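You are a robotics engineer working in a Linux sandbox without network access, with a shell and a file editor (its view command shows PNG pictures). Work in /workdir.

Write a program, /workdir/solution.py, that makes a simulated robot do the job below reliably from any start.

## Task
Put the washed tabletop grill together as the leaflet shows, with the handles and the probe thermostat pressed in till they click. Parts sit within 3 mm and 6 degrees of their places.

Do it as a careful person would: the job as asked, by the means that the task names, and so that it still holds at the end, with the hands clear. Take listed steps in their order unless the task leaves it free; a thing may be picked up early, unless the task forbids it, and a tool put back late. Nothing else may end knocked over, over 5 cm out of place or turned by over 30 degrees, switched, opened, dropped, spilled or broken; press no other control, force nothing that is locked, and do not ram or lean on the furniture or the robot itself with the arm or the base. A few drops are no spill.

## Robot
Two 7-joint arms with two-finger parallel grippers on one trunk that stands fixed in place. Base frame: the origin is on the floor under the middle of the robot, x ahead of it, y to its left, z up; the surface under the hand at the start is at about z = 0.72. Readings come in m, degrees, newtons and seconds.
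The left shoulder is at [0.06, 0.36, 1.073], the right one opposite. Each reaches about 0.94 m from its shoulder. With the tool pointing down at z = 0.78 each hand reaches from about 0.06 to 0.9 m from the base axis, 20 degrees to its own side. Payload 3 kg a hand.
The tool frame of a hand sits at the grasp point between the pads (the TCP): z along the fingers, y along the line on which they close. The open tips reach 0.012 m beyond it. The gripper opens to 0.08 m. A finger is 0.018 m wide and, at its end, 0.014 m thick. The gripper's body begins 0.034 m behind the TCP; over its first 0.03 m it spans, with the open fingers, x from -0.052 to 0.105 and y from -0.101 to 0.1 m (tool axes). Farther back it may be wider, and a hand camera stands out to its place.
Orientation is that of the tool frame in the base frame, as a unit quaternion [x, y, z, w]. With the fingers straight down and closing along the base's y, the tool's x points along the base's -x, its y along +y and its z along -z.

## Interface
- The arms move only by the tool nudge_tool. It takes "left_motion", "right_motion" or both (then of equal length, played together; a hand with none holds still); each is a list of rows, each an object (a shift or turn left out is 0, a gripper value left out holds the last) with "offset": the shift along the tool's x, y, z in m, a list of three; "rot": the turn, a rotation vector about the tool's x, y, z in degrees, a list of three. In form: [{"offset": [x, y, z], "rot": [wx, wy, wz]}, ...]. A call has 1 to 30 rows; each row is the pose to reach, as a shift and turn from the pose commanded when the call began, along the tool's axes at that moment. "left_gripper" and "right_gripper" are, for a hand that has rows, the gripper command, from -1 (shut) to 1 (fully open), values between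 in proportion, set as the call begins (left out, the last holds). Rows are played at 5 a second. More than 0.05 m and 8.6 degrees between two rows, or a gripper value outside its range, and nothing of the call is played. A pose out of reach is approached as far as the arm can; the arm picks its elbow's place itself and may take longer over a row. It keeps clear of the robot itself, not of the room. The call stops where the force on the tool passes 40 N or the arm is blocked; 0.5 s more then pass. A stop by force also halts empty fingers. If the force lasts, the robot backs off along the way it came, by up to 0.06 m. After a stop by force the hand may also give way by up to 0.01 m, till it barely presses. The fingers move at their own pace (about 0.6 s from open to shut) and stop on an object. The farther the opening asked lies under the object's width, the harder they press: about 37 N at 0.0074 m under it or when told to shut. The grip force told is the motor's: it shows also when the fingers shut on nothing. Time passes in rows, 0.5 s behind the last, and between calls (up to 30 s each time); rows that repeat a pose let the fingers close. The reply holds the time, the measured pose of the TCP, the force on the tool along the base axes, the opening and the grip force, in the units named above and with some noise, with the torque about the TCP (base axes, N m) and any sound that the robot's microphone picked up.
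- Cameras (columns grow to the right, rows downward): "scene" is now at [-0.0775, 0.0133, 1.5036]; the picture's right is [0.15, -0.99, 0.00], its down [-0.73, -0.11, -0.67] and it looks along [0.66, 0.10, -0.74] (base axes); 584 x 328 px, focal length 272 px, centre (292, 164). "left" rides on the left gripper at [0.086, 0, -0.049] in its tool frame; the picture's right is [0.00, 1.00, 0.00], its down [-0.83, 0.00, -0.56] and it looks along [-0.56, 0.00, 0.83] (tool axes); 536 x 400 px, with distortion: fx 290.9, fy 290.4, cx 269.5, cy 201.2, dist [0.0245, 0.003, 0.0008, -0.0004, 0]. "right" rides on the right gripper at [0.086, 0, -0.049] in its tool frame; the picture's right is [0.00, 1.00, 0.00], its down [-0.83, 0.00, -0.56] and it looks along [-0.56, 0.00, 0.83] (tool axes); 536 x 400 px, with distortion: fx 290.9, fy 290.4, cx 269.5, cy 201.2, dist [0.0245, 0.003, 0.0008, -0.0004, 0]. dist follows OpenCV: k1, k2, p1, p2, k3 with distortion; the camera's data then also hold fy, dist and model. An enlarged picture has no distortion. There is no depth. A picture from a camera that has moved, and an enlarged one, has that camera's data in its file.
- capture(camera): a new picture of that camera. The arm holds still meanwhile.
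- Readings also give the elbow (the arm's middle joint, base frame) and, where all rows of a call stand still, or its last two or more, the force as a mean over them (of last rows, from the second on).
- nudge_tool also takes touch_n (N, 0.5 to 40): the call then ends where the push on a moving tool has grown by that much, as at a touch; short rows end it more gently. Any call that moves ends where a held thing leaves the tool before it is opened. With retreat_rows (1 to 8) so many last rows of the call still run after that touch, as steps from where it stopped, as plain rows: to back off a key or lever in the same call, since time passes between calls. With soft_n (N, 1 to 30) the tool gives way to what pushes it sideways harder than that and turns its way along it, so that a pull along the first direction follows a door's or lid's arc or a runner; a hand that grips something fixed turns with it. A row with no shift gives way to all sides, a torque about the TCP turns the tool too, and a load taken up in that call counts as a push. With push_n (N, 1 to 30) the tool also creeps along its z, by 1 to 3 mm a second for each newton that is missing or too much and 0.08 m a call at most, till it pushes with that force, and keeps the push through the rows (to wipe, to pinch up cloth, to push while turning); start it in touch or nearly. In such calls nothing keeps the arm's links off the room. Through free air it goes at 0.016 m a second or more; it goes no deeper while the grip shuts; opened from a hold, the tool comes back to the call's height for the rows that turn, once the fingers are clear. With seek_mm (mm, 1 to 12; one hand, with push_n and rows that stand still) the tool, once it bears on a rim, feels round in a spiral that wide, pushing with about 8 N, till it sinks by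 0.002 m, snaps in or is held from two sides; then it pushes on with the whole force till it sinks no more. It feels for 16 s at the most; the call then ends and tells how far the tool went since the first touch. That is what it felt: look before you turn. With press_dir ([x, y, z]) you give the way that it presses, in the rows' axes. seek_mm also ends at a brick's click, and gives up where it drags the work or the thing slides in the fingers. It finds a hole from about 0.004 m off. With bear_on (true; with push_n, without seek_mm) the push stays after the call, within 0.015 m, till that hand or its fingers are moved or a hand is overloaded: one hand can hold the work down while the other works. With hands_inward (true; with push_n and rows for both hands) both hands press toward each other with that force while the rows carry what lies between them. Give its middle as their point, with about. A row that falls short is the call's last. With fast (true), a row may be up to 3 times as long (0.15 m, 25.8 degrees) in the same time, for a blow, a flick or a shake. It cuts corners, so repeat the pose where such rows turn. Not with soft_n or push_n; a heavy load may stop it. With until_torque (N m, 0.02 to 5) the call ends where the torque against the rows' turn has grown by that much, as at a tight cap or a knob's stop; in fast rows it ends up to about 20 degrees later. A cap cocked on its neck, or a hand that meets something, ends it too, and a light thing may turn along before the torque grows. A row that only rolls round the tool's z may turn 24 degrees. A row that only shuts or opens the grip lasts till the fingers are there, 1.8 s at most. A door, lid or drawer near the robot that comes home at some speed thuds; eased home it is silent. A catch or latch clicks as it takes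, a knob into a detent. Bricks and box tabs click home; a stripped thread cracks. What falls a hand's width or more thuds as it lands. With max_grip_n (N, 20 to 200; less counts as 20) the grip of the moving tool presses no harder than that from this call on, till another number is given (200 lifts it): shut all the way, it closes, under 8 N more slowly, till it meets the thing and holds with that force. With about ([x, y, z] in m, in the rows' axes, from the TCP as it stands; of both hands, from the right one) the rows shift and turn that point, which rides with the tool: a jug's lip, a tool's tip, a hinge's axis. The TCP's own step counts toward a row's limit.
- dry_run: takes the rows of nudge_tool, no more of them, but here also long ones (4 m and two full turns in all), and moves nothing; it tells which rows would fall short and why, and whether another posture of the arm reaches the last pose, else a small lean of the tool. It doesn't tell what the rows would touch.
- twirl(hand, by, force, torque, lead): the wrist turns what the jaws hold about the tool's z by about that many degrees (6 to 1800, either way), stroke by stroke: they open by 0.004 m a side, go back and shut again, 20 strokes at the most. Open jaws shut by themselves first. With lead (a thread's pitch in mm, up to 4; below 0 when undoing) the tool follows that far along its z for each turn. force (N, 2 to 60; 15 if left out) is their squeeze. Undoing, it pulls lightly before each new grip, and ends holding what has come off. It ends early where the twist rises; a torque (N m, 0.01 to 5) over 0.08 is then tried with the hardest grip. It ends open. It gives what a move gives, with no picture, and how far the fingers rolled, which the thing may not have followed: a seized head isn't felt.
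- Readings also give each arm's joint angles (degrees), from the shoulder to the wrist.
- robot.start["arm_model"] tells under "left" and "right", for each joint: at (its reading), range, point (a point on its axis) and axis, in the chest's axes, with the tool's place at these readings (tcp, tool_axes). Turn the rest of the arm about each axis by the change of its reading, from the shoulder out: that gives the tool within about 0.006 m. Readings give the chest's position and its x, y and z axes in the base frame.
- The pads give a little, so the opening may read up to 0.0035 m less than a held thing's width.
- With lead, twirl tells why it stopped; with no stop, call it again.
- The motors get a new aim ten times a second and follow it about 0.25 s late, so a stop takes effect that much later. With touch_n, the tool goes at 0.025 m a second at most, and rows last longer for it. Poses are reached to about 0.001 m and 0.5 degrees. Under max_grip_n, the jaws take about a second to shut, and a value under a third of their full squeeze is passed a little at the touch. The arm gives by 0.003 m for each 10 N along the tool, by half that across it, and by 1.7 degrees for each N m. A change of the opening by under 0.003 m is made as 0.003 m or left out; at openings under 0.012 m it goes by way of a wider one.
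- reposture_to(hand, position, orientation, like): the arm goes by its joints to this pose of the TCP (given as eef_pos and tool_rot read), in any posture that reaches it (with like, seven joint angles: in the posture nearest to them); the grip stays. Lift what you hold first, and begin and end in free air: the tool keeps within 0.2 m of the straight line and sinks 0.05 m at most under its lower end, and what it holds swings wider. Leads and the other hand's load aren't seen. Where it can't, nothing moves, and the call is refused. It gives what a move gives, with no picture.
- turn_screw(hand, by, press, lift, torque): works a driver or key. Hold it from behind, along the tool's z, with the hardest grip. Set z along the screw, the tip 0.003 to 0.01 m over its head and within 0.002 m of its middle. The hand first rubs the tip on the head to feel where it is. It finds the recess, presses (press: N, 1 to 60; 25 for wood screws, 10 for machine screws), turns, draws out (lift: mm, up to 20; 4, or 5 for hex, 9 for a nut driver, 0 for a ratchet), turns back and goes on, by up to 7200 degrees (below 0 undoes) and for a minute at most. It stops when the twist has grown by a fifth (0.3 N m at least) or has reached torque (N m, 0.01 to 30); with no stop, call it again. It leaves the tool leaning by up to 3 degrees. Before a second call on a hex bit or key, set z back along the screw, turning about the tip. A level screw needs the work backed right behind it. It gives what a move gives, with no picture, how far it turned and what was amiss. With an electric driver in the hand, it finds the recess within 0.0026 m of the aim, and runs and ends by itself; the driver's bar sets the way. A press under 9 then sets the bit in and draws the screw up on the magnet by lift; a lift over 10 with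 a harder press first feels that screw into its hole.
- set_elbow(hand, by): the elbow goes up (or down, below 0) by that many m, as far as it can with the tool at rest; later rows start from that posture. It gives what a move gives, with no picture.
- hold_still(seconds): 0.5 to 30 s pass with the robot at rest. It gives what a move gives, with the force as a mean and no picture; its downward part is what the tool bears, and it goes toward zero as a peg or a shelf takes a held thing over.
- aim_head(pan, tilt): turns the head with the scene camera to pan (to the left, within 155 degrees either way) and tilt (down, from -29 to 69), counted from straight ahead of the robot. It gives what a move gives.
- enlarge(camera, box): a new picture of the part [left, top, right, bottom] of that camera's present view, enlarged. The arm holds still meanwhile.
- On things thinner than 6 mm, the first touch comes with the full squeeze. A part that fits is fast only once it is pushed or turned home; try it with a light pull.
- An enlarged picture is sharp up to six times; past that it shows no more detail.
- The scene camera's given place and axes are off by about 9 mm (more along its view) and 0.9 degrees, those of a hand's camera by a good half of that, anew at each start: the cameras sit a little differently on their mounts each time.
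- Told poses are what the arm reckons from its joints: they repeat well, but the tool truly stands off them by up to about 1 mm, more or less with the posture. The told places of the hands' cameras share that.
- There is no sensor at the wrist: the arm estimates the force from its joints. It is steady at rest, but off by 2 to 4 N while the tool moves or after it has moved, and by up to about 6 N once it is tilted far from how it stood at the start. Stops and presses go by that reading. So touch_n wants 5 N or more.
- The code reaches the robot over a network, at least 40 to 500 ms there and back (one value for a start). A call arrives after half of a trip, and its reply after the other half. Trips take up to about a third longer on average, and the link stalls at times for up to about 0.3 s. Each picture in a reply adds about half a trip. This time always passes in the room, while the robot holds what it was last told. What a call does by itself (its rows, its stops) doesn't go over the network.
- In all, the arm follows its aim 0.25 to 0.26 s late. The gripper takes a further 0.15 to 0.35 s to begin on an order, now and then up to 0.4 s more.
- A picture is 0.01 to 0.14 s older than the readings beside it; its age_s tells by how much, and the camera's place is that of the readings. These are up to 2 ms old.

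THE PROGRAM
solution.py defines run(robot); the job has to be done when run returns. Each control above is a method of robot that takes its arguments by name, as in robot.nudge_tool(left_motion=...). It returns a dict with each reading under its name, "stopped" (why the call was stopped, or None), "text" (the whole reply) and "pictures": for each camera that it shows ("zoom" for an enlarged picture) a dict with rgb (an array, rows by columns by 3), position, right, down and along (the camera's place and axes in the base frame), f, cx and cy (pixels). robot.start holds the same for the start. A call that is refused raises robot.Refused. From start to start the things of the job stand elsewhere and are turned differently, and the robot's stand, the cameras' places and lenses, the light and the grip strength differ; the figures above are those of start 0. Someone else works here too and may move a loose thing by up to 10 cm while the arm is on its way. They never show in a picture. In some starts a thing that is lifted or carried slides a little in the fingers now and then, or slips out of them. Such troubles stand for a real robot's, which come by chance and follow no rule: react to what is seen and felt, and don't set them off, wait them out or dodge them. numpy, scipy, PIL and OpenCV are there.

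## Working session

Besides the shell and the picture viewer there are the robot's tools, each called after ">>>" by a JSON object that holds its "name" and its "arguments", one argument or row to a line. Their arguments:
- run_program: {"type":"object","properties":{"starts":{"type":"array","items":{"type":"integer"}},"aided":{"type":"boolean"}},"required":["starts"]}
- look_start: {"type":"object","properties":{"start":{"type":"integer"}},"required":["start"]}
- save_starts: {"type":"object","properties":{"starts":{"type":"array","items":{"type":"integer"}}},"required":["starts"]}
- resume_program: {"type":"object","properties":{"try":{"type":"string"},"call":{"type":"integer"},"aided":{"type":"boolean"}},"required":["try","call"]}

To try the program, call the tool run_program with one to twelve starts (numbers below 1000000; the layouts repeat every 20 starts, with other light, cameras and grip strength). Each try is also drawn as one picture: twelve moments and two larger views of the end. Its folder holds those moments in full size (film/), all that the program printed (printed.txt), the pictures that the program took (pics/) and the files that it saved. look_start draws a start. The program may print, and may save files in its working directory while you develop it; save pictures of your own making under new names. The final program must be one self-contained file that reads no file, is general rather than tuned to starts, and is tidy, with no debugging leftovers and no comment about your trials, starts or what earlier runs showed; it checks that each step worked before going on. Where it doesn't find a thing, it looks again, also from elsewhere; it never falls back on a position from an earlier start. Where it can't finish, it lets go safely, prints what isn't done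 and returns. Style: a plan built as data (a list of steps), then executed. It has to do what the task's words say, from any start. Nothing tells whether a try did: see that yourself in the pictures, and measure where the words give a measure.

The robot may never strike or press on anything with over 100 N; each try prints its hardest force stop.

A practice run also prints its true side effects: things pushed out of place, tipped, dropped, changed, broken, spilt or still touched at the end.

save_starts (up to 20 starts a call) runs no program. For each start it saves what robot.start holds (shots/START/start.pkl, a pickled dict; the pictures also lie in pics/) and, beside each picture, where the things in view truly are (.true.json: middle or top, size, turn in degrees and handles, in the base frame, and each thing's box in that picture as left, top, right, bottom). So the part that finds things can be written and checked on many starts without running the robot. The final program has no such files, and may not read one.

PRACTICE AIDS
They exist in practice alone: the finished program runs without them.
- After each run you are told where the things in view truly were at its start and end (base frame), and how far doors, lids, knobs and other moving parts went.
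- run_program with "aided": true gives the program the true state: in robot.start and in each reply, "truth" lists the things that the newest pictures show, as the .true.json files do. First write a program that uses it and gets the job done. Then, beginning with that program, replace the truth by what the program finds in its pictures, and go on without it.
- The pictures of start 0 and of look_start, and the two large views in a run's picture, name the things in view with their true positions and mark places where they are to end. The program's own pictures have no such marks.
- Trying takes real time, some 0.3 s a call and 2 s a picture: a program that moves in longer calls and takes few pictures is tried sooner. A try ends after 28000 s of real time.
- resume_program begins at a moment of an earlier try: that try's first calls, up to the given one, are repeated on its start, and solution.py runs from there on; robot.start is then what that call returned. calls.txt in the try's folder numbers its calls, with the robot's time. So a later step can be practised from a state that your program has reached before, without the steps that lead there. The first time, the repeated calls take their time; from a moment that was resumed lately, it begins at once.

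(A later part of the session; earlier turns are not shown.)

```bash
cd /workdir; sed -n 145,205p src/i_job.py; cat src/f_kinds.py src/g_bench.py src/h_planning.py src/j_plan.py
```

```text
        found = fit(HOUSING, found.pose, [view], spread(6, 6, 6, 1, 1, 1))
        self.head.mount[:] = inv(view.told) @ housing @ inv(found.pose) @ view.pose

    def examine(self, kind, pose, but=None):
        """A closer look from two sides at a place where a part seems to be."""
        shape = kind.shape
        middle = apply(pose, shape.middle)
        views = self.inspect(middle, max(0.19, shape.size), np.vstack([apply(pose, shape.frame), around(middle, 0.05)]))
        if not views:
            return Fit(pose)
        return fit(shape, pose, views, spread(2.5, 2.5, 3, 3, 3, 3, upright_at(shape, pose)), self.bench.bodies(but))

    def recognise(self, kind, views, levels=(4,), doubtful=0):
        """Adds the missing parts of a kind that show in the views; so many doubtful places get a closer look."""
        bench, tried = self.bench, []
        for found in bench.candidates(kind, views, levels) if bench.missing(kind) else []:
            middle = apply(found.pose, kind.shape.middle)
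            if not bench.missing(kind) or found.score < 0.45:
                break
            if any(np.linalg.norm(middle - other) < 8 * MM for other in tried):
                continue
            if not bench.plausible(kind, found.pose, views):
                continue
            if found.score < 0.74:
                if len(tried) >= doubtful:
                    break
                tried.append(middle)
                found = bench.discount(kind, self.examine(kind, found.pose))
            if found.score > 0.68:
                bench.parts.append(Part(kind, found.pose))

    def survey(self, kinds):
        """Looks over the areas where parts of these kinds are likely to be."""
        seen = []
        for (x, y), distance, likely in AREAS:
            wanted = [kind for kind in likely if kind in kinds and self.bench.missing(kind)]
            if wanted:
                views = self.inspect(apply(self.bench.table, (x, y, 0.01)), distance)
                seen += [(kind, views) for kind in wanted]
                for kind in wanted:
                    self.recognise(kind, views)
        for kind, views in seen:
            self.recognise(kind, views, doubtful=2)

    def scan(self, kind, spot, distance, first=0):
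        """Looks for parts of a kind round a spot of the table, and on the housing if that is near."""
        bench = self.bench
        near = np.all(np.abs(apply(inv(bench.housing), spot)[:2]) < (0.16, 0.22))
        covered = any(part.kind is PLATE and part.seated for part in bench.parts)
        levels = (4,) if not near else (4, 67) if covered else (4, 40, 60)
        views = self.inspect(np.r_[spot[:2], bench.table[2, 3] + 0.01 + 0.03 * near], distance, first=first)
        self.recognise(kind, views, levels, doubtful=2)

    def find(self, kind):
        """Sees to it that a loose part of the kind is known: looks where one was lost, and then ever more widely."""
        bench = self.bench
        for part in [part for part in bench.lost if part.kind is kind]:
            bench.lost.remove(part)
            self.scan(kind, part.middle, 0.3)
        if not bench.loose(kind):
            self.survey([kind])
# ---------------------------------------------------------------------------------------------------------- kinds

@dataclass(eq=False)
class Hold:
    """The tool's pose in a part's frame, the part's width there, and how wide the hand opens round it."""
    pose: np.ndarray
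    width: float
    opening: int
    cost: float
    hang: float = 0.0       # the angle by which a part that is too heavy to be held level is tipped up

    def tip(self, share=1.0):
        """The part's motion, in its own frame, while it is tipped up about the rim that lies opposite the hold."""
        side = np.sign(self.pose[0, 3])
        hinge = mm(-77 * side, 0, 10)
        return hinge @ turn(y=-side * self.hang * share) @ inv(hinge)


def holds(point, yaws, width, opening, tilts=(0,), roll=0, cost=0.0, hang=0.0):
    """Holds at a point. At yaw 0 the fingers close along the part's y; a tilt above 0 raises the camera."""
    return [Hold(mm(*point) @ turn(z=yaw) @ DOWN @ turn(x=roll) @ turn(y=tilt), width, opening,
                 cost + abs(tilt - tilts[0]) / 12, hang) for yaw, tilt in itertools.product(yaws, tilts)]


@dataclass(eq=False)
class Kind:
    name: str
    shape: Shape
    holds: list
    tone: tuple                                                 # least and most brightness, and most colour
    grid: float                                                 # the step at which pictures are searched, mm
    count: int = 1
    twins: list = field(default_factory=lambda: turns(0))       # turns after which it is the same
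    rests: list = field(default_factory=lambda: [np.eye(4)])    # how it may lie on a level top
    slack: tuple = (0,)                                         # angles by which the closing fingers may right it
    sway: float = 0.0                                           # how far it is free to lean in its slot
    reach_down: float = 0.0                                     # how far past the hold the tips feel for it, mm
    speed: float = 1.0


DARK, GREY, WHITE, MIRROR = (0.15, 0.7, 0.55), (0.35, 1.7, 0.52), (0.72, 3.0, 0.5), (0.15, 1.1, 1.0)
TILTS, WIDE_TILTS = (0, 15, -15), (0, 15, -15, 30, -30)
HALF_TURN = turns(0, 180)
IN_RACK = [turn(x=angle) for angle in (4, -4, 9, -9)]
SLACK, GUARD_SLACK = (0, 6, -6, 11, -11), tuple(range(-30, 31, 2))

CHUTE = Kind(
    "grease chute", chute_shape(),
    holds((0, 0, 30), [90], 18, 28, WIDE_TILTS) + holds((0, 0, 30), [0], 40, 48, WIDE_TILTS, cost=1)
    + holds((-6, 0, 30.5), [0], 40, 48, [-48], cost=5) + holds((6.5, 0, 29.5), [0], 40, 48, [56], cost=6)
    + holds((8, 0, 23), [0], 40, 48, [81], cost=3) + holds((-8, 0, 23), [0], 40, 48, [-81], cost=3),
    GREY, 1.0, twins=HALF_TURN, rests=[np.eye(4), mm(z=5) @ turn(y=81)])
REFLECTOR = Kind(
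    "heat reflector", reflector_shape(), holds((0, 0, 17), [90, -90], 3, 20, TILTS), GREY, 2.0, slack=SLACK, speed=0.7)
INSULATOR = Kind(
    "insulator", insulator_shape(),
    holds((0, 0, 28), [0], 18, 26, TILTS) + holds((0, 0, 29.5), [0], 18, 26, (30, -30), cost=3)
    + holds((-7.5, 0, 22.5), [0], 18, 30, [-47], cost=3) + holds((0, -10, 13), [0], 26, 36, roll=-90, cost=2)
    + holds((-6, 0, 13), [0], 18, 28, [-90], cost=2) + holds((-8, 0, 18), [0], 18, 28, (-90, -75), cost=3)
    + holds((-8, 0, 8), [0], 18, 28, (-90, -105), cost=3),
    WHITE, 1.0, count=4, rests=[np.eye(4), mm(z=9) @ turn(y=90)],
    twins=[yaw @ end for yaw in turns(*range(0, 360, 15)) for end in (np.eye(4), mm(z=26) @ turn(x=180))])
ELEMENT = Kind(
    "heating element", element_shape(),
    holds((0, 0, 20), [90, -90], 44, 54, TILTS)
    + [hold for x in (34, -34) for hold in holds((x, 90, 16), [90, -90], 6.6, 18, TILTS, cost=8)],
    DARK, 1.5, slack=SLACK, speed=0.7)
PLATE = Kind(
    "cooking plate", plate_shape(),
    [hold for point in ((-79, -23, 26), (-79, 23, 26), (79, 0, 26)) for hang, cost in ((45, 0), (38, 3))
     for hold in holds(point, [-90, 90], 4, 13, cost=cost, hang=hang)],
    DARK, 2.5, slack=(0, 5, -5), reach_down=7, speed=0.5)
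HANDLE = Kind(
    "carrying handle", handle_shape(),
    holds((0, 0, 42), [0], 16, 26, TILTS) + holds((0, -6, 40), [0], 12, 24, TILTS, roll=-90, cost=2)
    + holds((0, 6, 40), [0], 12, 24, TILTS, roll=90, cost=2)
    + [hold for x in (34, -34) for hold in holds((x, 7.5, 21), [90], 13.4, 26, [65], cost=5)],
    DARK, 1.5, count=2, twins=HALF_TURN, rests=[np.eye(4), mm(z=7) @ turn(x=90)])
SIDE_GUARD = Kind(
    "sloped splash guard", side_guard_shape(),
    holds((25, 0, 61), [0, 180], 2, 10, WIDE_TILTS) + holds((-10, 0, 60), [0, 180], 2, 10, WIDE_TILTS, cost=1)
    + holds((7, 0, 72), [0, 180], 2, 10, TILTS, cost=5),
    MIRROR, 1.5, count=2, rests=IN_RACK, slack=GUARD_SLACK, sway=9, speed=0.8)
BACK_GUARD = Kind(
    "long splash guard", back_guard_shape(),
    holds((0, 0, 69), [0], 2, 10, WIDE_TILTS) + holds((0, 0, 73), [0], 2, 10, TILTS, cost=5),
    MIRROR, 2.0, twins=HALF_TURN, rests=IN_RACK, slack=GUARD_SLACK, sway=9, speed=0.8)
WARMER = Kind(
    "bun warmer", warmer_shape(),
    holds((0, 0, 18), [90], 46, 54, WIDE_TILTS) + holds((0, 45, 18), [90, -90], 46, 54, WIDE_TILTS, cost=3)
    + holds((0, 85, 18), [90, -90], 46, 54, WIDE_TILTS, cost=9),
    GREY, 2.0, twins=HALF_TURN, slack=SLACK, speed=0.8)
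THERMOSTAT = Kind(
    "probe thermostat", thermostat_shape(),
    holds((-36, 0, 18), [180], 40, 52, (20, 10, 0, 30)) + holds((-40, 0, 18), [0], 40, 52, (0, -15), cost=3),
    GREY, 1.5)
CUP = Kind(
    "grease cup", cup_shape(),
    holds((-46, 0, 20), [180], 21.5, 34, (25, 12, 35)) + holds((-43.5, 0, 22), [180], 21.5, 34, cost=3)
    + holds((-46, 0, 22), [0], 21.5, 34, (-22, 0), cost=4),
    DARK, 2.0)


# ---------------------------------------------------------------------------------------------------------- bench

@dataclass(eq=False)
class Place:
    """Where a part may be put, in the housing's frame."""
    pose: np.ndarray
    clear: tuple = (0, 0, 25)       # the shift by which the part is clear of that place, mm
    drop: float = 0.0               # how far above it the fingers let go, mm
    guided: float = 3.0             # how far before it the part is already guided, mm
    clicks: bool = False
    within: float = 4.0             # how far from it the part may be seen, mm; less where the part is not held to it
    tries: tuple = (None,) * 3      # for each try, how far along its y the part is aimed, mm; None is to feel round
    wall: int = 0                   # the side, along its y, of the wall on which the part is to lean


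def slot(pose, wall):
    """The place of a guard."""
    return Place(pose, (0, 0, 26), guided=9, within=2.0, tries=(0, 1, -1, 0, 2, -2, 1, -1, 0, 3, -3), wall=wall)


@dataclass(eq=False)
class Part:
    kind: Kind
    pose: np.ndarray
    place: Place = None             # where it was last put
    seated: bool = False

    @property
    def body(self):
        return self.kind.shape, self.pose

    @property
    def middle(self):
        return apply(self.pose, self.kind.shape.middle)


def upright_at(shape, pose):
    """The base's axes at a shape's middle, in the shape's own frame."""
    return inv(pose) @ shift(*apply(pose, shape.middle))


def has_tone(kind, pose, views, others):
    """Whether a place in the views is about as bright, and as grey, as the kind."""
    colours = []
    for view in views:
        points = apply(pose, kind.shape.filling)
        points = points[view.shows(points, others=others)]
        if len(points):
            colours += list(view.colours(points) / view.usual)
    if not colours:
        return False
    colour, (darkest, brightest, most_coloured) = np.median(colours, 0), kind.tone
    return darkest < colour.mean() < brightest and np.ptp(colour) / max(colour.max(), 0.5) < most_coloured


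class Bench:
    """What is known of the table: where the housing stands and where the parts are."""

    def __init__(self, housing):
        self.housing = housing
        self.table = housing        # where the housing stood at first
        self.parts = []
        self.lost = []              # parts that are to be looked for near where they were last known
        self.holders = []           # the room of parts that have stood in holders or on pegs
        self.misses = []            # the kind, spot, arm and hold of each grasp that failed

    def bodies(self, but=None):
        return [(HOUSING, self.housing)] + [part.body for part in self.parts if part is not but]

    def room(self, bodies, but=None, most=0.02):
        return room_between(bodies, self.bodies(but) + [(SURROUNDINGS, self.table), (TOP, self.table)], most)

    def missing(self, kind):
        return kind.count - sum(part.kind is kind for part in self.parts)

    def loose(self, kind):
        return [part for part in self.parts if part.kind is kind and not part.seated]

    def neighbours(self, part, distance):
        """The loose parts that stand within a distance of a part, the nearest first."""
        rooms = {other: room_between([part.body], [other.body], distance)
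                 for other in self.parts if other is not part and not other.seated}
        return sorted((other for other in rooms if rooms[other] < distance), key=rooms.get)

    def is_urgent(self, part):
        """Whether a part lies in the housing, or stands between two others that may lean over on it."""
        inside = np.all(np.abs(apply(inv(self.housing), part.middle)[:2]) < (0.1, 0.16))
        return inside or bool(part.kind.sway) and len(self.neighbours(part, 0.032)) > 1

    def lose(self, part):
        if part in self.parts:
            self.parts.remove(part)
            self.lost.append(part)

    def misses_at(self, part):
        """The arms and holds with which grasps have failed where a part is taken to be."""
        return [(arm, hold) for kind, spot, arm, hold in self.misses
                if kind is part.kind and np.linalg.norm(spot - part.middle) < 12 * MM]

    def plausible(self, kind, pose, views):
        """Whether a part may be at a pose: one not yet known, of the right tone, with room and with a support."""
        shape, middle = kind.shape, apply(pose, kind.shape.middle)
        low = apply(pose, shape.frame)[:, 2].min() < self.table[2, 3] + 25 * MM
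        return (all(np.linalg.norm(middle - part.middle) > 12 * MM for part in self.parts if part.kind is kind)
                and has_tone(kind, pose, views, self.bodies()) and self.room([(shape, mm(z=3) @ pose)]) > -4 * MM
                and (low or room_between([(shape, mm(z=-6) @ pose)], self.bodies()) < 2 * MM))

    def candidates(self, kind, views, levels):
        """Fits of a kind's shape to the likeliest places in the views, on tops at the levels; the best first."""
        shape, fits = kind.shape, []
        for view, rest, level in itertools.product(views, kind.rests, levels):
            rest = shift(*-apply(rest, shape.middle)[:2]) @ rest
            sweep = 360 / sum((rest @ twin @ inv(rest))[2, 2] > 0.99 for twin in kind.twins)
            centre = view.ground(view.centre, self.table[2, 3] + level * MM)[0]
            radius = 0.4 * np.linalg.norm(view.pose[:3, 3] - centre) * view.size[0] / view.focal
            poses = (pose for pose in search(view, shape, rest, centre, radius, kind.grid, sweep, 80)
                     if self.plausible(kind, pose, views))
            for pose in itertools.islice(poses, 3 + 2 * kind.count):
                about = upright_at(shape, pose)
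                for start in [pose, pose @ about @ turn(z=180) @ inv(about)][:1 + (sweep > 180)]:
                    doubt = spread(2, 2, 3, 2.5, 2.5, 2, upright_at(shape, start))
                    fits.append(fit(shape, start, views, doubt, self.bodies()))
        return sorted((self.discount(kind, found) for found in fits), key=lambda found: -found.score)

    def discount(self, kind, found):
        """Lowers the score of a find for grasps that have failed there, and if it shows in one view only."""
        found.score -= 0.04 * len(self.misses_at(Part(kind, found.pose))) + 0.12 * (found.views < 2)
        return found


# ------------------------------------------------------------------------------------------------------- planning

@dataclass
class Move:
    """One pick and place. The twins are the turns of the part under which the hold is meant at either end."""
    arm: Arm
    hold: Hold
    pick_twin: np.ndarray
    slack: float
    place: Place
    place_twin: np.ndarray

    @property
    def target(self):
        """The pose, in the housing's frame, at which the part arrives."""
        return self.place.pose @ self.place_twin @ self.hold.tip()


BACK_OFF = mm(z=-55)
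SPOTS = [(-153, -110, 0), (-153, 0, 0), (-153, 110, 0), (-40, 340, 6), (-60, -330, 4), (90, -330, 4), (0, -480, 4)]


def ways_to_hold(bench, arms, part, pose, clear, slacks):
    """For each arm and hold that can be at a part with this pose: the cost, the twin and the slack that do best."""
    floor = TOP, shift(*pose[:2, 3], apply(pose, part.kind.shape.frame)[:, 2].min())
    found = {}
    for arm, hold in itertools.product(arms, part.kind.holds):
        choices = []
        for twin, slack in itertools.product(part.kind.twins, slacks):
            tool = pose @ twin @ hold.pose @ turn(x=slack)
            if tool[2, 2] < -0.4 and abs((pose @ twin @ hold.pose)[2, 1]) < 0.4:
                choices.append((arm.strain(tool) + (slack / 4) ** 2 / 2, tool, twin, slack))
        for cost, tool, twin, slack in sorted(choices, key=lambda choice: choice[0]):
            if cost >= found.get((arm, hold), [np.inf])[0]:
                break
            fingers = finger_shape(hold.opening)
            tipped = pose @ twin @ hold.tip() @ inv(pose @ twin) @ tool
            hands = [(shape, at) for shape in (fingers, PALM) for at in (tool, tool @ mm(z=-15), tool @ mm(z=-30))]
            hands += [(PALM, tipped)] * bool(hold.hang)
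            hands += [(fingers, mm(*clear) @ tool), (part.kind.shape, mm(*clear) @ pose)] * (clear[2] == 0)
            room = min(bench.room(hands, part, 5 * MM), room_between([(fingers, tool)], [floor]) + 2 * MM) / MM
            if room > 0.3:
                cost += (5 - room) * 0.6 + arm.strain(tool @ BACK_OFF) / 2
                cost += arm.strain(mm(*clear) @ tipped) * (2 if hold.hang else 0.5)
                if cost < found.get((arm, hold), [np.inf])[0]:
                    found[arm, hold] = cost, twin, slack
    return found


def stops_for(bench, part):
    """Free places where a part may be set down for another hold or for the other arm."""
    kind, shape = part.kind, part.kind.shape
    stops, poses = [], []
    if kind is HANDLE:
        stops = [Place(mm(0, y, 38), drop=6, guided=3.5) for y in (153, -153)]
    if kind is SIDE_GUARD:
        stops = [slot(mm(5, 129 * side, 44), -side) for side in (1, -1)]
    if kind is INSULATOR:
        poses += [bench.housing @ mm(-89, y, 62) for y in (70, -70)]
        poses += [bench.table @ mm(*spot) @ kind.rests[1] for spot in ((-165, -160, 0), (-165, 160, 0), (60, 350, 6))]
    elif not kind.sway:
        rest = shift(*-apply(kind.rests[-1], shape.middle)[:2]) @ kind.rests[-1]
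        poses += [bench.table @ mm(*spot) @ yaw @ rest for spot in SPOTS for yaw in turns(0, 90, 180, 270)]
        if part.place is None and (rest[2, 2] > 0.9 or lean(part.pose) > 45):
            here = shift(*part.middle)
            poses += [here @ yaw @ inv(here) @ part.pose for yaw in turns(*range(30, 360, 30))]
    stops += [Place(inv(bench.housing) @ pose, guided=9) for pose in poses
              if room_between([(shape, pose)], bench.holders) > 12 * MM]
    return [stop for stop in stops
            if bench.room([(shape, mm(*stop.clear) @ bench.housing @ stop.pose)], part) > 4 * MM
            and (stop.drop or stop.wall or bench.room([(shape, mm(z=7) @ bench.housing @ stop.pose)], part) > 4 * MM)]


def plan_moves(bench, arms, part, seat, stops):
    """The cheapest moves that bring a part to its seat, if need be by way of one or two stops, and their cost."""
    @functools.cache
    def placing(place):
        return ways_to_hold(bench, arms, part, mm(z=place.drop) @ bench.housing @ place.pose, place.clear, [0])

    def cheapest(sources, place):
        options = [(np.inf, [])]
        for cost, moves, picking in sources:
            for (arm, hold), (pick_cost, pick_twin, slack) in picking.items():
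                if (arm, hold) in placing(place):
                    place_cost, place_twin, _ = placing(place)[arm, hold]
                    options.append((cost + 4 + hold.cost + pick_cost + place_cost,
                                    moves + [Move(arm, hold, pick_twin, slack, place, place_twin)]))
        return min(options, key=lambda option: option[0])

    misses = bench.misses_at(part)
    picking = ways_to_hold(bench, arms, part, part.pose, (0, 0, 40), part.kind.slack)
    sources = [(0, [], {way: (cost + 6 * misses.count(way), *rest) for way, (cost, *rest) in picking.items()})]
    best = cheapest(sources, seat)
    for enough in (20, 45):
        if best[0] > enough:
            sources = [(*cheapest(sources, stop), placing(stop)) for stop in stops]
            best = min(best, cheapest(sources, seat), key=lambda option: option[0])
    return best


def plan_room(bench, arms, part, seat, other):
    """The move that takes another part out of the way between a part and its seat, or None if none helps."""
    def helps(pose):
        trial = copy.copy(bench)
        trial.parts = [each for each in bench.parts if each is not other] + [Part(other.kind, pose)]
        return plan_moves(trial, arms, part, seat, stops_for(trial, part))[0] < np.inf

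    if not helps(shift(z=1.0) @ other.pose):
        return None
    plans = sorted((plan_moves(bench, arms, other, stop, []) for stop in stops_for(bench, other)), key=lambda p: p[0])
    moves = [moves[0] for _, moves in plans if moves]
    return next((move for move in moves if helps(bench.housing @ move.place.pose)), None)


# ----------------------------------------------------------------------------------------------------------- plan

PLAN = [
    (CHUTE, Place(mm(-89, 0, 38), (0, 0, 22), drop=10, guided=8)),
    (REFLECTOR, Place(mm(0, 0, 38.2), (0, 0, 32))),
    *[(INSULATOR, Place(mm(x, y, 39.7), (0, 0, 19), drop=9.3)) for x in (55, -55) for y in (95, -95)],
    (ELEMENT, Place(mm(0, -74, 39.7), (0, 0, 30))),
    (PLATE, Place(mm(0, 0, 55.8), (0, 0, 22), within=2.4)),
    *[(HANDLE, Place(mm(0, y, 38), (0, 0, 22), guided=11, clicks=True)) for y in (153, -153)],
    *[(SIDE_GUARD, slot(mm(5, 129 * side, 44), -side)) for side in (1, -1)],
    (BACK_GUARD, slot(mm(89, 0, 44) @ turn(z=90), -1)),
    (WARMER, Place(mm(43, 0, 96), (0, 0, 28), guided=12, within=2.4)),
    (THERMOSTAT, Place(mm(-104, -88, 10), (-45, 0, 0), guided=25, clicks=True, tries=(0, 1.2, -1.2, None, None))),
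    (CUP, Place(mm(-72.3, 0, 10), (-87, 0, 0), drop=2, guided=5, within=2.4, tries=(0, 1.2, -1.2, None, None))),
]


def run(robot):
    job, left_to_do = Job(robot), list(PLAN)
    try:
        job.get_bearings()
        job.survey([kind for kind, _ in PLAN])
        while left_to_do:
            job.carry_out(*left_to_do[0])
            left_to_do.pop(0)
    except (Trouble, robot.Refused) as trouble:
        print("Stopped, since %s. Not put in: %s." % (trouble, ", ".join(kind.name for kind, _ in left_to_do)))
    job.withdraw()
```

```bash
cd /workdir; cat src/e_arm.py; cat exp/trace.py; cat exp/sl.sh exp/ins.sh
```

```text
# ----------------------------------------------------------------------------------------------------------- arms

class Camera:
    """A camera on a carrier: a hand, or for the head camera the robot's base."""

    def __init__(self, robot, name, carrier):
        self.robot, self.name = robot, name
        self.first = View(robot.start["pictures"][name])
        self.place = inv(carrier) @ self.first.told
        self.mount = np.eye(4)
        self.focal_scale = 1.0

    def picture(self, carrier, points=None, most=5.0):
        frame = self.first.size
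        low, high = np.zeros(2), frame.astype(float)
        if points is not None:
            local = apply(inv(carrier @ self.place @ self.mount), points)
            pixels = self.first.focal * local[:, :2] / np.maximum(local[:, 2:], 0.02) + self.first.centre
            pixels = np.clip(pixels, low, high)
            size = frame * np.clip(np.max((np.ptp(pixels, axis=0) + 10) / frame), 1 / most, 1)
            low = np.clip((pixels.min(0) + pixels.max(0) - size) / 2, 0, frame - size)
            high = low + size
        box = [int(round(v)) for v in (*low, *high)]
        view = View(self.robot.enlarge(camera=self.name, box=box)["pictures"]["zoom"], self.mount)
        view.focal *= self.focal_scale
        return view


class Arm:
    """One arm with its hand and camera. Moves are given as poses of the tool in the base frame."""
    ROW_SHIFT, ROW_TURN = 0.044, 7.8

    def __init__(self, robot, name):
        self.robot, self.name = robot, name
        self.side = 1 if name == "left" else -1
        self.reply = robot.start
        model = robot.start["arm_model"][name]
        chest = shift(*robot.start["chest position"])
        chest[:3, :3] = np.array(robot.start["chest axes"]).T
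        tool = shift(*model["tcp"])
        tool[:3, :3] = Rotation.from_matrix(np.array(model["tool_axes"]).T).as_matrix()
        self.rest_tool = chest @ tool
        self.rest_angles = np.array(model["at"])
        self.points = apply(chest, model["point"])
        self.axes = unit(np.array(model["axis"])) @ chest[:3, :3].T
        self.limits = np.array(model["range"])
        self.camera = Camera(robot, name, self.pose)
        self.aim = None                 # the commanded pose, while the tool is pressed away from it
        self.load = None                # the part in the fingers
        self.hold = None                # how it was grasped
        self.grip = None                # its pose in the tool's frame
        self.clicked = False
        self.home = shift(0.42, 0.46 * self.side, 1.02) @ DOWN

    # kinematics

    def forward(self, angles):
        """The tool's pose, and the points and axes of the joints."""
        moved, points, axes = np.eye(4), np.zeros((7, 3)), np.zeros((7, 3))
        for i, change in enumerate(np.radians(angles - self.rest_angles)):
            points[i], axes[i] = moved[:3, :3] @ self.points[i] + moved[:3, 3], moved[:3, :3] @ self.axes[i]
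            joint = np.eye(4)
            joint[:3, :3] = cv2.Rodrigues(self.axes[i] * change)[0]
            joint[:3, 3] = self.points[i] - joint[:3, :3] @ self.points[i]
            moved = moved @ joint
        return moved @ self.rest_tool, points, axes

    def solve(self, pose):
        """The joint angles that reach a pose with the elbow up, or None."""
        towards = pose[:3, 3] - 0.2 * pose[:3, 2] - self.points[0]
        if np.linalg.norm(towards) > 0.83:
            return None
        swing = np.degrees(np.arctan2(towards[1], towards[0])) * self.axes[0, 2]
        angles = np.array([swing, 20.0, 0.0, 110.0, 0.0, 50.0, 0.0])
        reached, _, axes = self.forward(angles)
        rest = Rotation.from_matrix(pose[:3, :3] @ reached[:3, :3].T).as_quat()
        angles[6] = np.degrees(2 * np.arctan2(rest[:3] @ axes[6], rest[3]))
        pull = np.array([0, 0, 1, 0, 0.08, 0, 0]) * 3e-5
        for _ in range(30):
            reached, points, axes = self.forward(angles)
            error = np.r_[pose[:3, 3] - reached[:3, 3], cv2.Rodrigues(pose[:3, :3] @ reached[:3, :3].T)[0].ravel()]
            if np.linalg.norm(error) < 2e-4:
                middle = self.limits[6].mean()
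                angles[6] = (angles[6] - middle + 180) % 360 - 180 + middle
                return angles
            slopes = np.c_[np.cross(axes, reached[:3, 3] - points), axes]
            step = np.linalg.solve(slopes @ slopes.T + np.diag(pull + 5e-6), slopes @ error - pull * np.radians(angles))
            angles += np.degrees(step) * min(1, 0.5 / np.abs(step).max())
            angles[3] = max(angles[3], 29.0)
        return None

    def strain(self, pose):
        """How awkward a pose is: near zero where it is easy, infinite where it is not to be used."""
        angles = self.solve(pose)
        if angles is None:
            return np.inf
        room = np.minimum(angles - self.limits[:, 0], self.limits[:, 1] - angles)
        margins = np.array([room.min() - 3, (angles[3] - 38) * 0.8, angles[5] + 10, (115 - abs(angles[4])) * 0.6])
        return np.inf if margins.min() < 0 else float(np.sum((np.maximum(25 - margins, 0) / 12) ** 2))

    # readings

    @property
    def pose(self):
        pose = shift(*self.reply[self.name + "_eef_pos"])
        pose[:3, :3] = Rotation.from_quat(self.reply[self.name + "_tool_rot"]).as_matrix()
        return pose

    @property
    def angles(self):
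        return np.array(self.reply[self.name + "_joint angles"])

    @property
    def force(self):
        return np.array(self.reply[self.name + "_wrist_force"])

    @property
    def opening(self):
        return self.reply[self.name + "_finger_gap"] / MM

    @property
    def squeezes(self):
        return self.reply[self.name + "_gripper_force"] > 5

    def bodies(self, tool, gap=None):
        """The hand at a pose, with what it holds."""
        hand = [(finger_shape(round(self.opening if gap is None else gap)), tool), (PALM, tool)]
        return hand + ([(self.load.kind.shape, tool @ self.grip)] if self.load else [])

    def limbs(self):
        """The upper arm and the forearm where they are now."""
        shape, points = Shape(1000), self.forward(self.angles)[1] / MM
        shape.rod(points[1], points[3], 150)
        shape.rod(points[3], points[5], 130)
        return shape, np.eye(4)

    # moves

    def note(self, reply):
        """Takes in the reply to a move; returns why the move was stopped, if it was."""
        self.reply, self.aim = reply, None
        self.clicked |= bool(re.search(r"heard:.*(snap|click)", reply["text"]))
        if self.load:
            self.load.pose = self.pose @ self.grip
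            if "left the tool" in (reply["stopped"] or ""):
                part, self.load = self.load, None
                raise Lost(part, "slipped out of the fingers")
        return reply["stopped"]

    def play(self, poses, gap=None, **options):
        """Plays one call of rows; returns why it was stopped, if it was."""
        back = inv(self.pose if self.aim is None else self.aim)
        steps = [as_step(back @ pose) for pose in poses]
        options[self.name + "_motion"] = [{"offset": s[:3].tolist(), "rot": np.degrees(s[3:]).tolist()} for s in steps]
        if gap is not None:
            options[self.name + "_gripper"] = float(np.clip(2 * gap / OPEN - 1, -1, 1))
        try:
            stopped = self.note(self.robot.nudge_tool(**options))
        except self.robot.Refused as refusal:
            raise Trouble("a move of the %s hand was refused (%s)" % (self.name, refusal))
        pressed = np.linalg.norm(self.force) > 9 and apart(self.pose, poses[-1])[0] < 0.015
        if pressed and not stopped and "push_n" not in options:
            self.aim = poses[-1]
        return stopped

    def pace(self, path, speed=1.0):
        """Rows along a list of poses, which begin and end gently."""
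        path = [self.pose] + list(path)
        steps = [as_step(inv(a) @ b) for a, b in zip(path, path[1:])]
        sizes = [max(np.linalg.norm(s[:3]) / self.ROW_SHIFT, np.degrees(np.linalg.norm(s[3:])) / self.ROW_TURN, 1e-6)
                 for s in steps]
        marks = np.r_[0, np.cumsum(sizes)] / speed
        count = int(np.ceil(marks[-1] + 1))
        strides = np.ones(count)
        strides[[0, -1]] = 0.5
        poses = []
        for at in np.cumsum(strides) / strides.sum() * marks[-1]:
            i = min(np.searchsorted(marks, at, "right") - 1, len(steps) - 1)
            poses.append(path[i] @ as_pose(steps[i] * (at - marks[i]) / (marks[i + 1] - marks[i])))
        return poses

    def go(self, *path, speed=1.0, gap=None, rest=1, **options):
        """Moves along straight pieces through the poses; returns why it was stopped, if it was."""
        poses = self.pace(path, speed) + [path[-1]] * rest
        while poses:
            count = len(poses) if len(poses) <= 30 and self.short_turn(poses) else 20
            part, poses = poses[:count], poses[count:]
            stopped = self.play(part, gap, **options)
            if stopped:
                return stopped
            distance, angle = apart(self.pose, part[-1])
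            if poses and (distance > 0.004 or angle > 0.5):
                if distance > 0.02 or angle > 5:
                    return "fell short"
                poses.insert(0, part[-1])
        return None

    def short_turn(self, poses):
        return max(apart(self.pose, pose)[1] for pose in poses) < 170

    def move(self, *path, **options):
        """Like go, for a way that has to be free."""
        stopped = self.go(*path, **options)
        if stopped:
            raise Trouble("the %s hand could not go on (%s)" % (self.name, stopped))

    def settle(self, pose):
        """Goes gently to a pose, and once more if the joints have stuck short of it."""
        for _ in range(2):
            self.move(pose, speed=0.3)
            distance, angle = apart(self.pose, pose)
            if distance < 1 * MM and angle < 0.6:
                break

    def feel(self, pose, force, stride=1.2, expected=np.inf):
        """Creeps to a pose, by so many millimetres a row, till it is there or the push has grown by the force.

        The felt force is noisy, so a touch that comes more than the expected millimetres early is tried again.
        """
        stopped = self.go(pose, speed=stride * MM / self.ROW_SHIFT, touch_n=force)
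        if stopped and apart(self.pose, pose)[0] > expected * MM:
            return self.feel(pose, force + 1, stride)
        return stopped

    def seek(self, direction, force):
        """Feels round for the opening that the held part has missed, and pushes it in."""
        self.play([self.pose] * 3, push_n=force, seek_mm=4, press_dir=(direction @ self.pose[:3, :3]).tolist())

    def swing(self, tool, start, end):
        """Tips a hanging part up or down, from one share of its angle to another; tool is the pose at the first."""
        if not self.hold.hang:
            return tool
        level = tool @ self.grip @ inv(self.hold.tip(start))
        path = [level @ self.hold.tip(share) @ inv(self.grip) for share in np.linspace(start, end, 8)]
        self.go(*path[1:], speed=0.25, touch_n=20)
        return path[-1]

    def set_gap(self, gap):
        self.play([self.pose] * 4, gap)

    def route(self, pose, height):
        """A path at a height from over the tool to over a pose, on which the wrist turns as its joints allow."""
        start, goal = self.solve(self.pose), self.solve(pose)
        if goal is None:
            raise Trouble("a pose is out of the %s arm's reach" % self.name)
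        start = self.angles if start is None else start
        a, b = self.pose[:3, 3], pose[:3, 3]
        a, b = np.r_[a[:2], max(a[2], height)], np.r_[b[:2], max(b[2], height)]
        first, last = (inv(self.forward(angles)[0]) @ end for angles, end in ((start, self.pose), (goal, pose)))
        path = []
        for share in np.linspace(0, 1, 9):
            between = self.forward(start + (goal - start) * share)[0]
            between = between @ as_pose(as_step(first) * (1 - share) + as_step(last) * share)
            if self.load and self.hold.hang:
                between = turn(z=heading(between) - heading(self.pose)) @ self.pose
            between[:3, 3] = a + (b - a) * share
            path.append(between)
        return path

    def raise_elbow(self):
        """Brings the elbow back up if it has swung to a side."""
        angles = self.solve(self.pose)
        if angles is None:
            return
        if np.linalg.norm(self.forward(angles)[1][3] - self.forward(self.angles)[1][3]) > 0.06:
            self.note(self.robot.set_elbow(hand=self.name, by=0.2))

    # pictures

    def viewpoint(self, target, bearing, slant, distance, roll=0.0):
        """The tool pose from which the camera looks at a target, along a bearing and a slant from straight down."""
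        eye = shift(*target) @ turn(z=bearing) @ turn(y=-slant) @ turn(z=90) @ turn(x=180) @ turn(z=roll)
        return eye @ shift(z=-distance) @ inv(self.camera.place @ self.camera.mount)

    def picture(self, points=None):
        """An enlarged picture that takes in the points, or the camera's whole view."""
        view = self.camera.picture(self.pose, points)
        view.tool = view.told @ inv(self.camera.place)
        view.blockers = [(finger_shape(round(self.opening)), view.tool)]
        return view



# ---- development tracing
import pickle, time, sys, traceback, base64
from PIL import Image, ImageDraw
np.set_printoptions(precision=2,suppress=True,linewidth=200)
def log(*a): print(*a,file=open("log.txt","a"))
def rel(A,B): s=as_step(inv(A)@B); return np.r_[s[:3]*1000,np.degrees(s[3:])].round(1)
class Proxy:
    def __init__(s,r): s._r=r; s.n=0; s.start=r.start; s.Refused=r.Refused; s.t=0
    def __getattr__(s,name):
        def call(**k):
            s.n+=1; out=getattr(s._r,name)(**k); s.t=out.get('time',s.t)
            extra=[l for l in out['text'].split('\n') if any(w in l.lower() for w in('sound','heard','click','thud'))]
            if extra: log('   #%d SOUND'%s.n,extra)
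            return out
        return call
G={}
def who(d=2):
    f=sys._getframe(d); names=[]
    while f and len(names)<3: names.append(f.f_code.co_name); f=f.f_back
    return '<'.join(names)
_play=Arm.play
def play(s,poses,gap=None,**o):
    st=_play(s,poses,gap,**o); opt={k:v for k,v in o.items()}
    log('   #%d t%.0f %s %s n%d'%(G['r'].n,G['r'].t,s.name[0],who(),len(poses)),'g%s'%gap if gap is not None else '',opt or '','err',rel(poses[-1],s.pose),'F',s.force,'gap',s.opening.__round__(1),'q',s.angles.round().astype(int) if len(poses)>8 else '',(st or '')[:100].replace('the force on the tool changed by as much as was asked','TOUCH').split('; the comm')[0], s.reply['text'][:400].split('\n')[0] if 'seek_mm' in o else '')
    return st
Arm.play=play
def overlay(view,items,others=()):
    im=cv2.resize(view.rgb,None,fx=1.5,fy=1.5,interpolation=cv2.INTER_CUBIC)
    for shape,pose in items:
        e=Edges(view,shape,pose,3,others)
        if not e.count: continue
        o,c=e.nearest(1.2)
        for p,oo,cc in zip(e.pixels,o,c):
            q=(p+.5)*1.5-.5; cv2.circle(im,(int(q[0]*16),int(q[1]*16)),14,(0,255,0) if cc>.3 and abs(oo)<1.3 else (255,0,255),-1,cv2.LINE_AA,4)
    return im
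def pack(v): return dict(rgb=v.rgb,f=v.focal,cx=v.centre[0]+.5,cy=v.centre[1]+.5,position=v.pose[:3,3],right=v.pose[:3,0],down=v.pose[:3,1],along=v.pose[:3,2],tool=getattr(v,'tool',None),blockers=[(b.planes,b.frame,p) for b,p in v.blockers])
KINDS=[v for v in list(globals().values()) if isinstance(v,Kind)]
def sname(shape): return 'housing' if shape is HOUSING else next((k.name for k in KINDS if k.shape is shape),'?')
_fit=fit
def fit(shape,pose,views,doubt,others=()):
    f=_fit(shape,pose,views,doubt,others); w=sys._getframe(1).f_code.co_name
    if w=='best_fit': w=sys._getframe(2).f_code.co_name
    if w not in('candidates','<listcomp>','<genexpr>','sight_housing','sight_pads'):
        G['k']=G.get('k',0)+1; tag='f%03d_%s_%s'%(G['k'],w,sname(shape).split()[-1])
        each=[_fit(shape,f.pose,[v],spread(*[.001]*6),others) for v in views] if len(views)>1 else []
        log('  FIT',tag,'%.2f/%d'%(f.score,f.count),' '.join('%.2f/%d'%(e.score,e.count) for e in each),'moved',rel(pose,f.pose),'in housing',rel(G['job'].bench.housing,f.pose) if G['job'].bench else '')
        pickle.dump(dict(shape=sname(shape),pose=pose,found=f.pose,views=[pack(v) for v in views],doubt=doubt,others=[(sname(s),p) for s,p in others]),open(tag+'.pkl','wb'))
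        if shape is not HOUSING or f.score<.6:
            ims=[overlay(v,[(shape,f.pose)],others) for v in views]; h=max(i.shape[0] for i in ims)
            Image.fromarray(np.hstack([np.pad(i,((0,h-i.shape[0]),(0,0),(0,0))) for i in ims])).save(tag+'.jpg',quality=85)
    return f
_rec=Scout.recognise
def recognise(s,kind,views,*a,**k):
    t=time.time(); b=s.bench; n=len(b.parts)
    for v in views:
        if not hasattr(v,'saved'): G['v']=v.saved=G.get('v',0)+1; pickle.dump(pack(v),open('v%02d.pkl'%G['v'],'wb'))
    if not b.missing(kind): return
    out=_rec(s,kind,views,*a,**k)
    log('  RECOGNISE',kind.name,'v',[v.saved for v in views],[rel(b.housing,p.pose) for p in b.parts[n:]],'missing',b.missing(kind),'scores',G.pop('cand',''),'%.0fs'%(time.time()-t))
    return out
Scout.recognise=recognise
_cand=Bench.candidates
def candidates(s,*a):
    out=_cand(s,*a); best=[]
    for f in out:
        if all(np.linalg.norm(apply(f.pose,a[0].shape.middle)-apply(g.pose,a[0].shape.middle))>.008 for g in best): best.append(f)
    G['cand']=[round(float(f.score),2) for f in best[:a[0].count+2]]; return out
Bench.candidates=candidates
def state(job):
    b=job.bench; seats=[p[1] for p in PLAN]
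    return dict(housing=b.housing,table=b.table,parts=[(p.kind.name,p.pose,p.seated,seats.index(p.place) if p.place in seats else None) for p in b.parts],holders=[(sname(s),p) for s,p in b.holders],
        cams=[(c.place,c.mount,c.focal_scale) for c in(job.arms[1].camera,job.arms[0].camera,job.head)],start=G['start'],k=G.get('k',0))
def kind_of(n): return next(k for k in KINDS if k.name==n)
def restore(robot,st):
    robot.start=st['start']; G['start']=st['start']; G['k']=st['k']
    for c in st['start']['pictures'].values(): c['rgb']=np.zeros(c['shape'],'u1')
    job=Job(robot); job.bench=Bench(st['table']); job.bench.housing=st['housing']
    job.bench.parts=[Part(kind_of(n),p,None if i is None else PLAN[i][1],s) for n,p,s,i in st['parts']]; job.bench.holders=[(kind_of(n).shape,p) for n,p in st['holders']]
    for c,(pl,m,f) in zip((job.arms[1].camera,job.arms[0].camera,job.head),st['cams']): c.place,c.mount[:],c.focal_scale=pl,m,f
    r=robot.hold_still(seconds=.5)
    for a in job.arms: a.reply=r
    for c in st['start']['pictures'].values(): del c['rgb']
    return job
_take=Job.take
def take(s,part,move):
    log(' TAKE',part.kind.name,move.arm.name,'hold',part.kind.holds.index(move.hold),'slack',move.slack,'at',rel(s.bench.housing,part.pose),'to',rel(np.eye(4),move.place.pose))
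    return _take(s,part,move)
Job.take=take
_recover=Job.recover
def recover(s,arm):
    log(' TROUBLE',repr(sys.exc_info()[1]),'call',G['r'].n); Image.fromarray(s.overview().rgb).save('trouble%04d.jpg'%G['r'].n); return _recover(s,arm)
Job.recover=recover
_choose=Job.choose
def choose(s,kind,seat):
    try: return _choose(s,kind,seat)
    except Trouble as e: log(' TROUBLE(choose)',repr(e),'call',G['r'].n); G['c']=G.get('c',0)+1; pickle.dump(state(s),open('stateC%d.pkl'%G['c'],'wb')); raise
Job.choose=choose
_is_at=Job.is_at
def is_at(s,part,pose):
    ok=_is_at(s,part,pose); log('  ISAT',ok,rel(part.pose,pose)); return ok
Job.is_at=is_at
_insert=Job.insert
def insert(s,arm,place,goal,seek):
    ok=_insert(s,arm,place,goal,seek); log('  INSERT',ok,'off',((arm.pose[:3,3]-goal[:3,3])/MM).round(1),'clicked',arm.clicked); return ok
Job.insert=insert
_do=Job.carry_out
def do(s,kind,seat):
    i=next(i for i,p in enumerate(PLAN) if p[1] is seat)
    log('STEP',i,kind.name,'call',G['r'].n,'t %.0f'%G['r'].t,'real %.0f'%(time.time()-G['t0'])); pickle.dump(state(s),open('state%02d.pkl'%i,'wb'))
    return _do(s,kind,seat)
Job.carry_out=do
_init=Job.__init__
def init(s,robot): _init(s,robot); G['job']=s
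Job.__init__=init
_run=run
def run(robot):
    G['t0']=time.time(); robot=G['r']=Proxy(robot)
    try:
        if RESUME:
            st=pickle.loads(base64.b64decode(RESUME)); job=restore(robot,st); robot.n=st['call']+1; main(job,st['step'])
        else:
            G['start']={k:v for k,v in robot.start.items() if k not in('truth','pictures')}
            G['start']['pictures']={c:{**{k:v for k,v in p.items() if k!='rgb'},'shape':p['rgb'].shape} for c,p in robot.start['pictures'].items()}
            _run(robot)
    except Exception as e:
        log(traceback.format_exc()); print('EXC',repr(e)[:150])
    log('END t %.0f real %.0f calls %d'%(robot.t,time.time()-G['t0'],robot.n))
def main(job,step):
    for kind,seat in PLAN[step:STOP]: job.carry_out(kind,seat)
    job.withdraw()
RESUME=None; STOP=None
#!/bin/bash
# sl.sh run_start step [maxlines]
awk -v s="$2" '/^STEP/{on=($2==s)} on' runs/$1/log.txt | grep -v 'go<move\|follow_housing\|close_view' | sed 's/{.touch_n.: \([0-9]*\)}/T\1/; s/  */ /g; s/\[ /[/g; s/in housing/@/; s/np.float64//g; s/array//g' | cut -c1-${4:-200} | head -${3:-40}
#!/bin/bash
# ins.sh glob step
for d in runs/$1; do echo -n "${d##*start} s$2:"; awk -v s="$2" '/^STEP/{on=($2==s)} on' $d/log.txt | grep '<insert\|SOUND\|INSERT\|level_with\|ISAT' | sed "s/{.touch_n.: \([0-9]*\)}/T\1/; s/{.push_n[^}]*}//; s/  */ /g; s/\[ /[/g; s/ gap .*TOUCH.*/*/; s/ gap .*//; s/#[0-9]* t[0-9]* . //; s/go<feel<insert n[0-9]* //; s/#[0-9]* SOUND//; s/go<feel<level_with_table n[0-9]*/LV/; s/ *err / /" | sed -E 's/\[([-0-9.]+ [-0-9.]+ [-0-9.]+) [-0-9.]+ [-0-9.]+ [-0-9. ]+\]/[\1]/' | uniq | tr '\n' ';' | cut -c1-${3:-520}; echo; done
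```

```bash
cd /workdir; exp/sl.sh 018_start61 11 50 210
```

```text
STEP 11 sloped splash guard call 315 t 680 real 1321
 TAKE sloped splash guard left hold 0 slack 0 at [130.1 -25.3 5.4 3.3 -3.3 -90.7] to [5. -129. 44. 0. 0. 0.]
 FIT f135_take_guard 0.95/209 moved [-0.1 -1. -0.1 -0.1 0.4 -0. ] @ [129.1 -25.2 5.2 3.5 -2.9 -90.7]
 #319 t694 l go<feel<take n9 T7 err [-0.3 0.2 -0.2 0.1 0. 0.2] F [-0.4 0.6 -0.1] gap 10.5 q [11 51 11 86 -15 41 -62] 
 #320 t697 l go<feel<take n9 T5 err [0.1 0.5 0. 0.1 0. 0.2] F [0.3 0.5 -0.4] gap 10.5 q [11 52 10 85 -15 41 -62] 
 #321 t699 l set_gap<take<take n4 g0 err [-0. -0.1 -0.1 -0.2 0. -0. ] F [0.4 0.6 -0.3] gap 1.5 q 
 #322 t701 l go<feel<take n10 T14 err [0.4 -0.2 -0.2 -0. -0.2 -0. ] F [0.3 -0.8 -1. ] gap 1.5 q [11 48 11 86 -14 43 -62] 
 FIT f138_line_up_guard 0.92/181 0.92/117 0.91/64 moved [-0.1 -0.1 -0.4 0. -0.1 0.3] @ [4.2 -129.4 91.5 0.1 0. 0.2]
 FIT f141_line_up_guard 0.93/180 0.93/118 0.93/62 moved [-0.5 0.1 0.2 0.1 0.3 0.1] @ [4.4 -128.8 70.8 0.2 0.4 -0.2]
 #333 t717 l go<feel<insert n19 T8 err [0.5 -0.6 -23. 0.3 -0.2 -0.4] F [-0.9 1.5 0.7] gap 1.5 q [29 38 0 99 0 43 29] stopped in row 8 (left hand): TOUCH 
 INSERT False off [-0.5 -0.6 17. ] clicked False
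 #334 t719 l go<feel<put n5 T14 err [-0.3 0.3 0.4 -0.3 -0. 0.3] F [-0.1 1.9 -1.9] gap 1.5 q 
 FIT f144_line_up_guard 0.94/180 0.95/118 0.93/62 moved [-0.6 0.1 0.1 0.1 0.3 0. ] @ [5. -128. 69.9 0.4 0.3 -0.2]
 #338 t724 l go<feel<insert n19 T8 err [0.7 -0.8 -22.7 0.2 0.4 -0.3] F [-2. 2.2 1.2] gap 1.5 q [29 38 0 100 0 43 29] stopped in row 8 (left hand): TOUCH 
 INSERT False off [-0.9 -0.8 16.7] clicked False
 #339 t725 l go<feel<put n5 T14 err [-1.3 1.4 0.1 0.1 -0.2 0.2] F [0.2 0.9 -1.2] gap 1.5 q 
 FIT f147_line_up_guard 0.95/178 0.95/116 0.94/62 moved [-0.3 0. 0. 0. 0.2 0. ] @ [6.2 -126.3 70.2 0. 0. -0.2]
 #343 t730 l go<feel<insert n19 T8 err [-1.2 -0.3 -24.3 -0.2 -0.5 -0.4] F [1. 2. 0.4] gap 1.5 q [30 38 -1 100 0 42 30] stopped in row 8 (left hand): TOUCH 
 INSERT False off [0.9 -0.3 18.3] clicked False
 #344 t732 l go<feel<put n4 T14 err [1.3 0.6 -0.1 0.1 0.3 0.2] F [0.6 2.3 -1. ] gap 1.5 q 
 FIT f150_line_up_guard 0.94/178 0.94/116 0.93/62 moved [-0.3 0.2 0. 0.2 0.2 0. ] @ [3.3 -129.1 70.1 0.1 0.4 -0.1]
 #348 t736 l go<feel<insert n18 T8 err [-1.5 -1.1 -23.9 -0.1 -0.4 0.1] F [0.1 1.3 0.3] gap 1.5 q [30 37 -1 100 0 41 29] stopped in row 8 (left hand): TOUCH 
 INSERT False off [1.1 -0.9 17.9] clicked False
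 #349 t738 l go<feel<put n5 T14 err [0.7 0.3 0.2 0.1 0.5 0.2] F [0. 1.4 -1.3] gap 1.5 q 
 FIT f153_line_up_guard 0.94/180 0.95/118 0.94/62 moved [-0.3 -0.1 0. -0.1 0.3 0.1] @ [3.5 -128.4 70.3 -0.2 0.7 -0.1]
 #353 t743 l go<feel<insert n19 T8 err [-0.1 -0.2 -23.9 0.1 -0.5 -0.6] F [0.5 0. -0.5] gap 1.5 q [29 37 -1 101 0 40 29] stopped in row 8 (left hand): TOUCH 
 INSERT False off [-0.4 -0.1 17.9] clicked False
 #354 t744 l go<feel<put n5 T14 err [-0.1 0.1 0.3 -0. 0.6 0.2] F [0.6 0. -2.6] gap 1.5 q 
 FIT f156_line_up_guard 0.94/174 0.95/115 0.93/60 moved [-0. -0.2 -0.2 -0.2 0.1 0.1] @ [4.6 -126.4 70. -0.2 0.7 -0.2]
 FIT f159_line_up_guard 0.96/177 0.97/117 0.93/60 moved [-0.4 -0. 0. -0. 0.3 0. ] @ [5.1 -130.6 70.3 0. 0.2 -0.2]
 #361 t752 l go<feel<insert n19 T8 err [-0.9 0.4 -23.2 -0.2 -0.3 -0.2] F [0.6 1.2 -0.1] gap 1.5 q [30 37 -1 100 -1 41 30] stopped in row 9 (left hand): TOUCH 
 INSERT False off [0.2 0.4 17.2] clicked False
 #362 t753 l go<feel<put n5 T14 err [0.3 0.1 0.7 -0. 0.2 -0.1] F [1.1 1.6 -1. ] gap 1.5 q 
 FIT f162_line_up_guard 0.93/176 0.94/116 0.90/60 moved [0.3 0.4 -0.2 0.3 -0.1 -0.1] @ [5. -130.5 69.3 0.4 0.1 0.1]
 #366 t758 l go<feel<insert n19 T8 err [-1.1 -1. -22.8 0.3 -0.3 -0.2] F [0. 1.7 1. ] gap 1.5 q [29 37 0 101 0 40 29] stopped in row 9 (left hand): TOUCH 
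 INSERT False off [0.5 -0.9 16.9] clicked False
 #367 t760 l go<feel<put n5 T14 err [0.8 0.7 0.8 0.1 0.3 0.3] F [1.3 1.6 -2.1] gap 1.5 q 
 FIT f165_line_up_guard 0.95/175 0.96/115 0.93/60 moved [-0.1 -0.1 0. -0.1 0.1 0.1] @ [3.8 -127. 69.5 -0.1 0.3 -0.3]
 #371 t765 l go<feel<insert n19 T8 err [-1.3 -0.3 -22.7 -0.1 -0.5 -0.1] F [2.4 2.1 -0.7] gap 1.5 q [30 37 -1 101 -1 40 30] stopped in row 9 (left hand): TOUCH 
 INSERT False off [0.6 -0.2 16.7] clicked False
 #372 t766 l go<feel<put n5 T14 err [1. 0. 0.2 -0.3 0.5 -0.1] F [1.6 1.9 -1.5] gap 1.5 q 
 FIT f168_line_up_guard 0.94/178 0.94/118 0.94/60 moved [-0.1 0.1 -0.1 0.1 0. -0.1] @ [3.5 -129.4 70. 0.4 0.5 0.1]
 #376 t771 l go<feel<insert n19 T8 err [-1.5 -0.2 -22.5 0.1 -0.2 -0.1] F [1.2 2. 0.2] gap 1.5 q [29 37 0 101 0 40 29] stopped in row 9 (left hand): TOUCH 
 INSERT False off [0.8 -0.1 16.6] clicked False
 #377 t773 l go<feel<put n5 T14 err [0.4 -0.7 -0.1 0.2 0.3 0.3] F [1.4 2. -2.5] gap 1.5 q 
 FIT f171_line_up_guard 0.96/177 0.96/117 0.96/60 moved [-0.2 -0. 0. -0. 0.1 0.1] @ [4. -129.1 70.4 -0.2 0.4 -0.3]
 #381 t778 l go<feel<insert n19 T8 err [0.2 -0.5 -22. 0.2 0. -0.2] F [1.7 0.5 -0.6] gap 1.5 q [29 37 0 101 0 40 29] stopped in row 8 (left hand): TOUCH 
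 INSERT False off [-0.9 -0.4 16. ] clicked False
 #382 t780 l go<feel<put n5 T14 err [-0.6 0.6 -0. -0.2 0. 0.1] F [1.8 1.4 -1.6] gap 1.5 q 
 FIT f174_line_up_guard 0.98/174 0.98/116 0.98/58 moved [-0.3 -0.1 0.8 -0.1 0.5 -0.1] @ [5.4 -124.6 70.9 0.2 0.6 -0.3]
```

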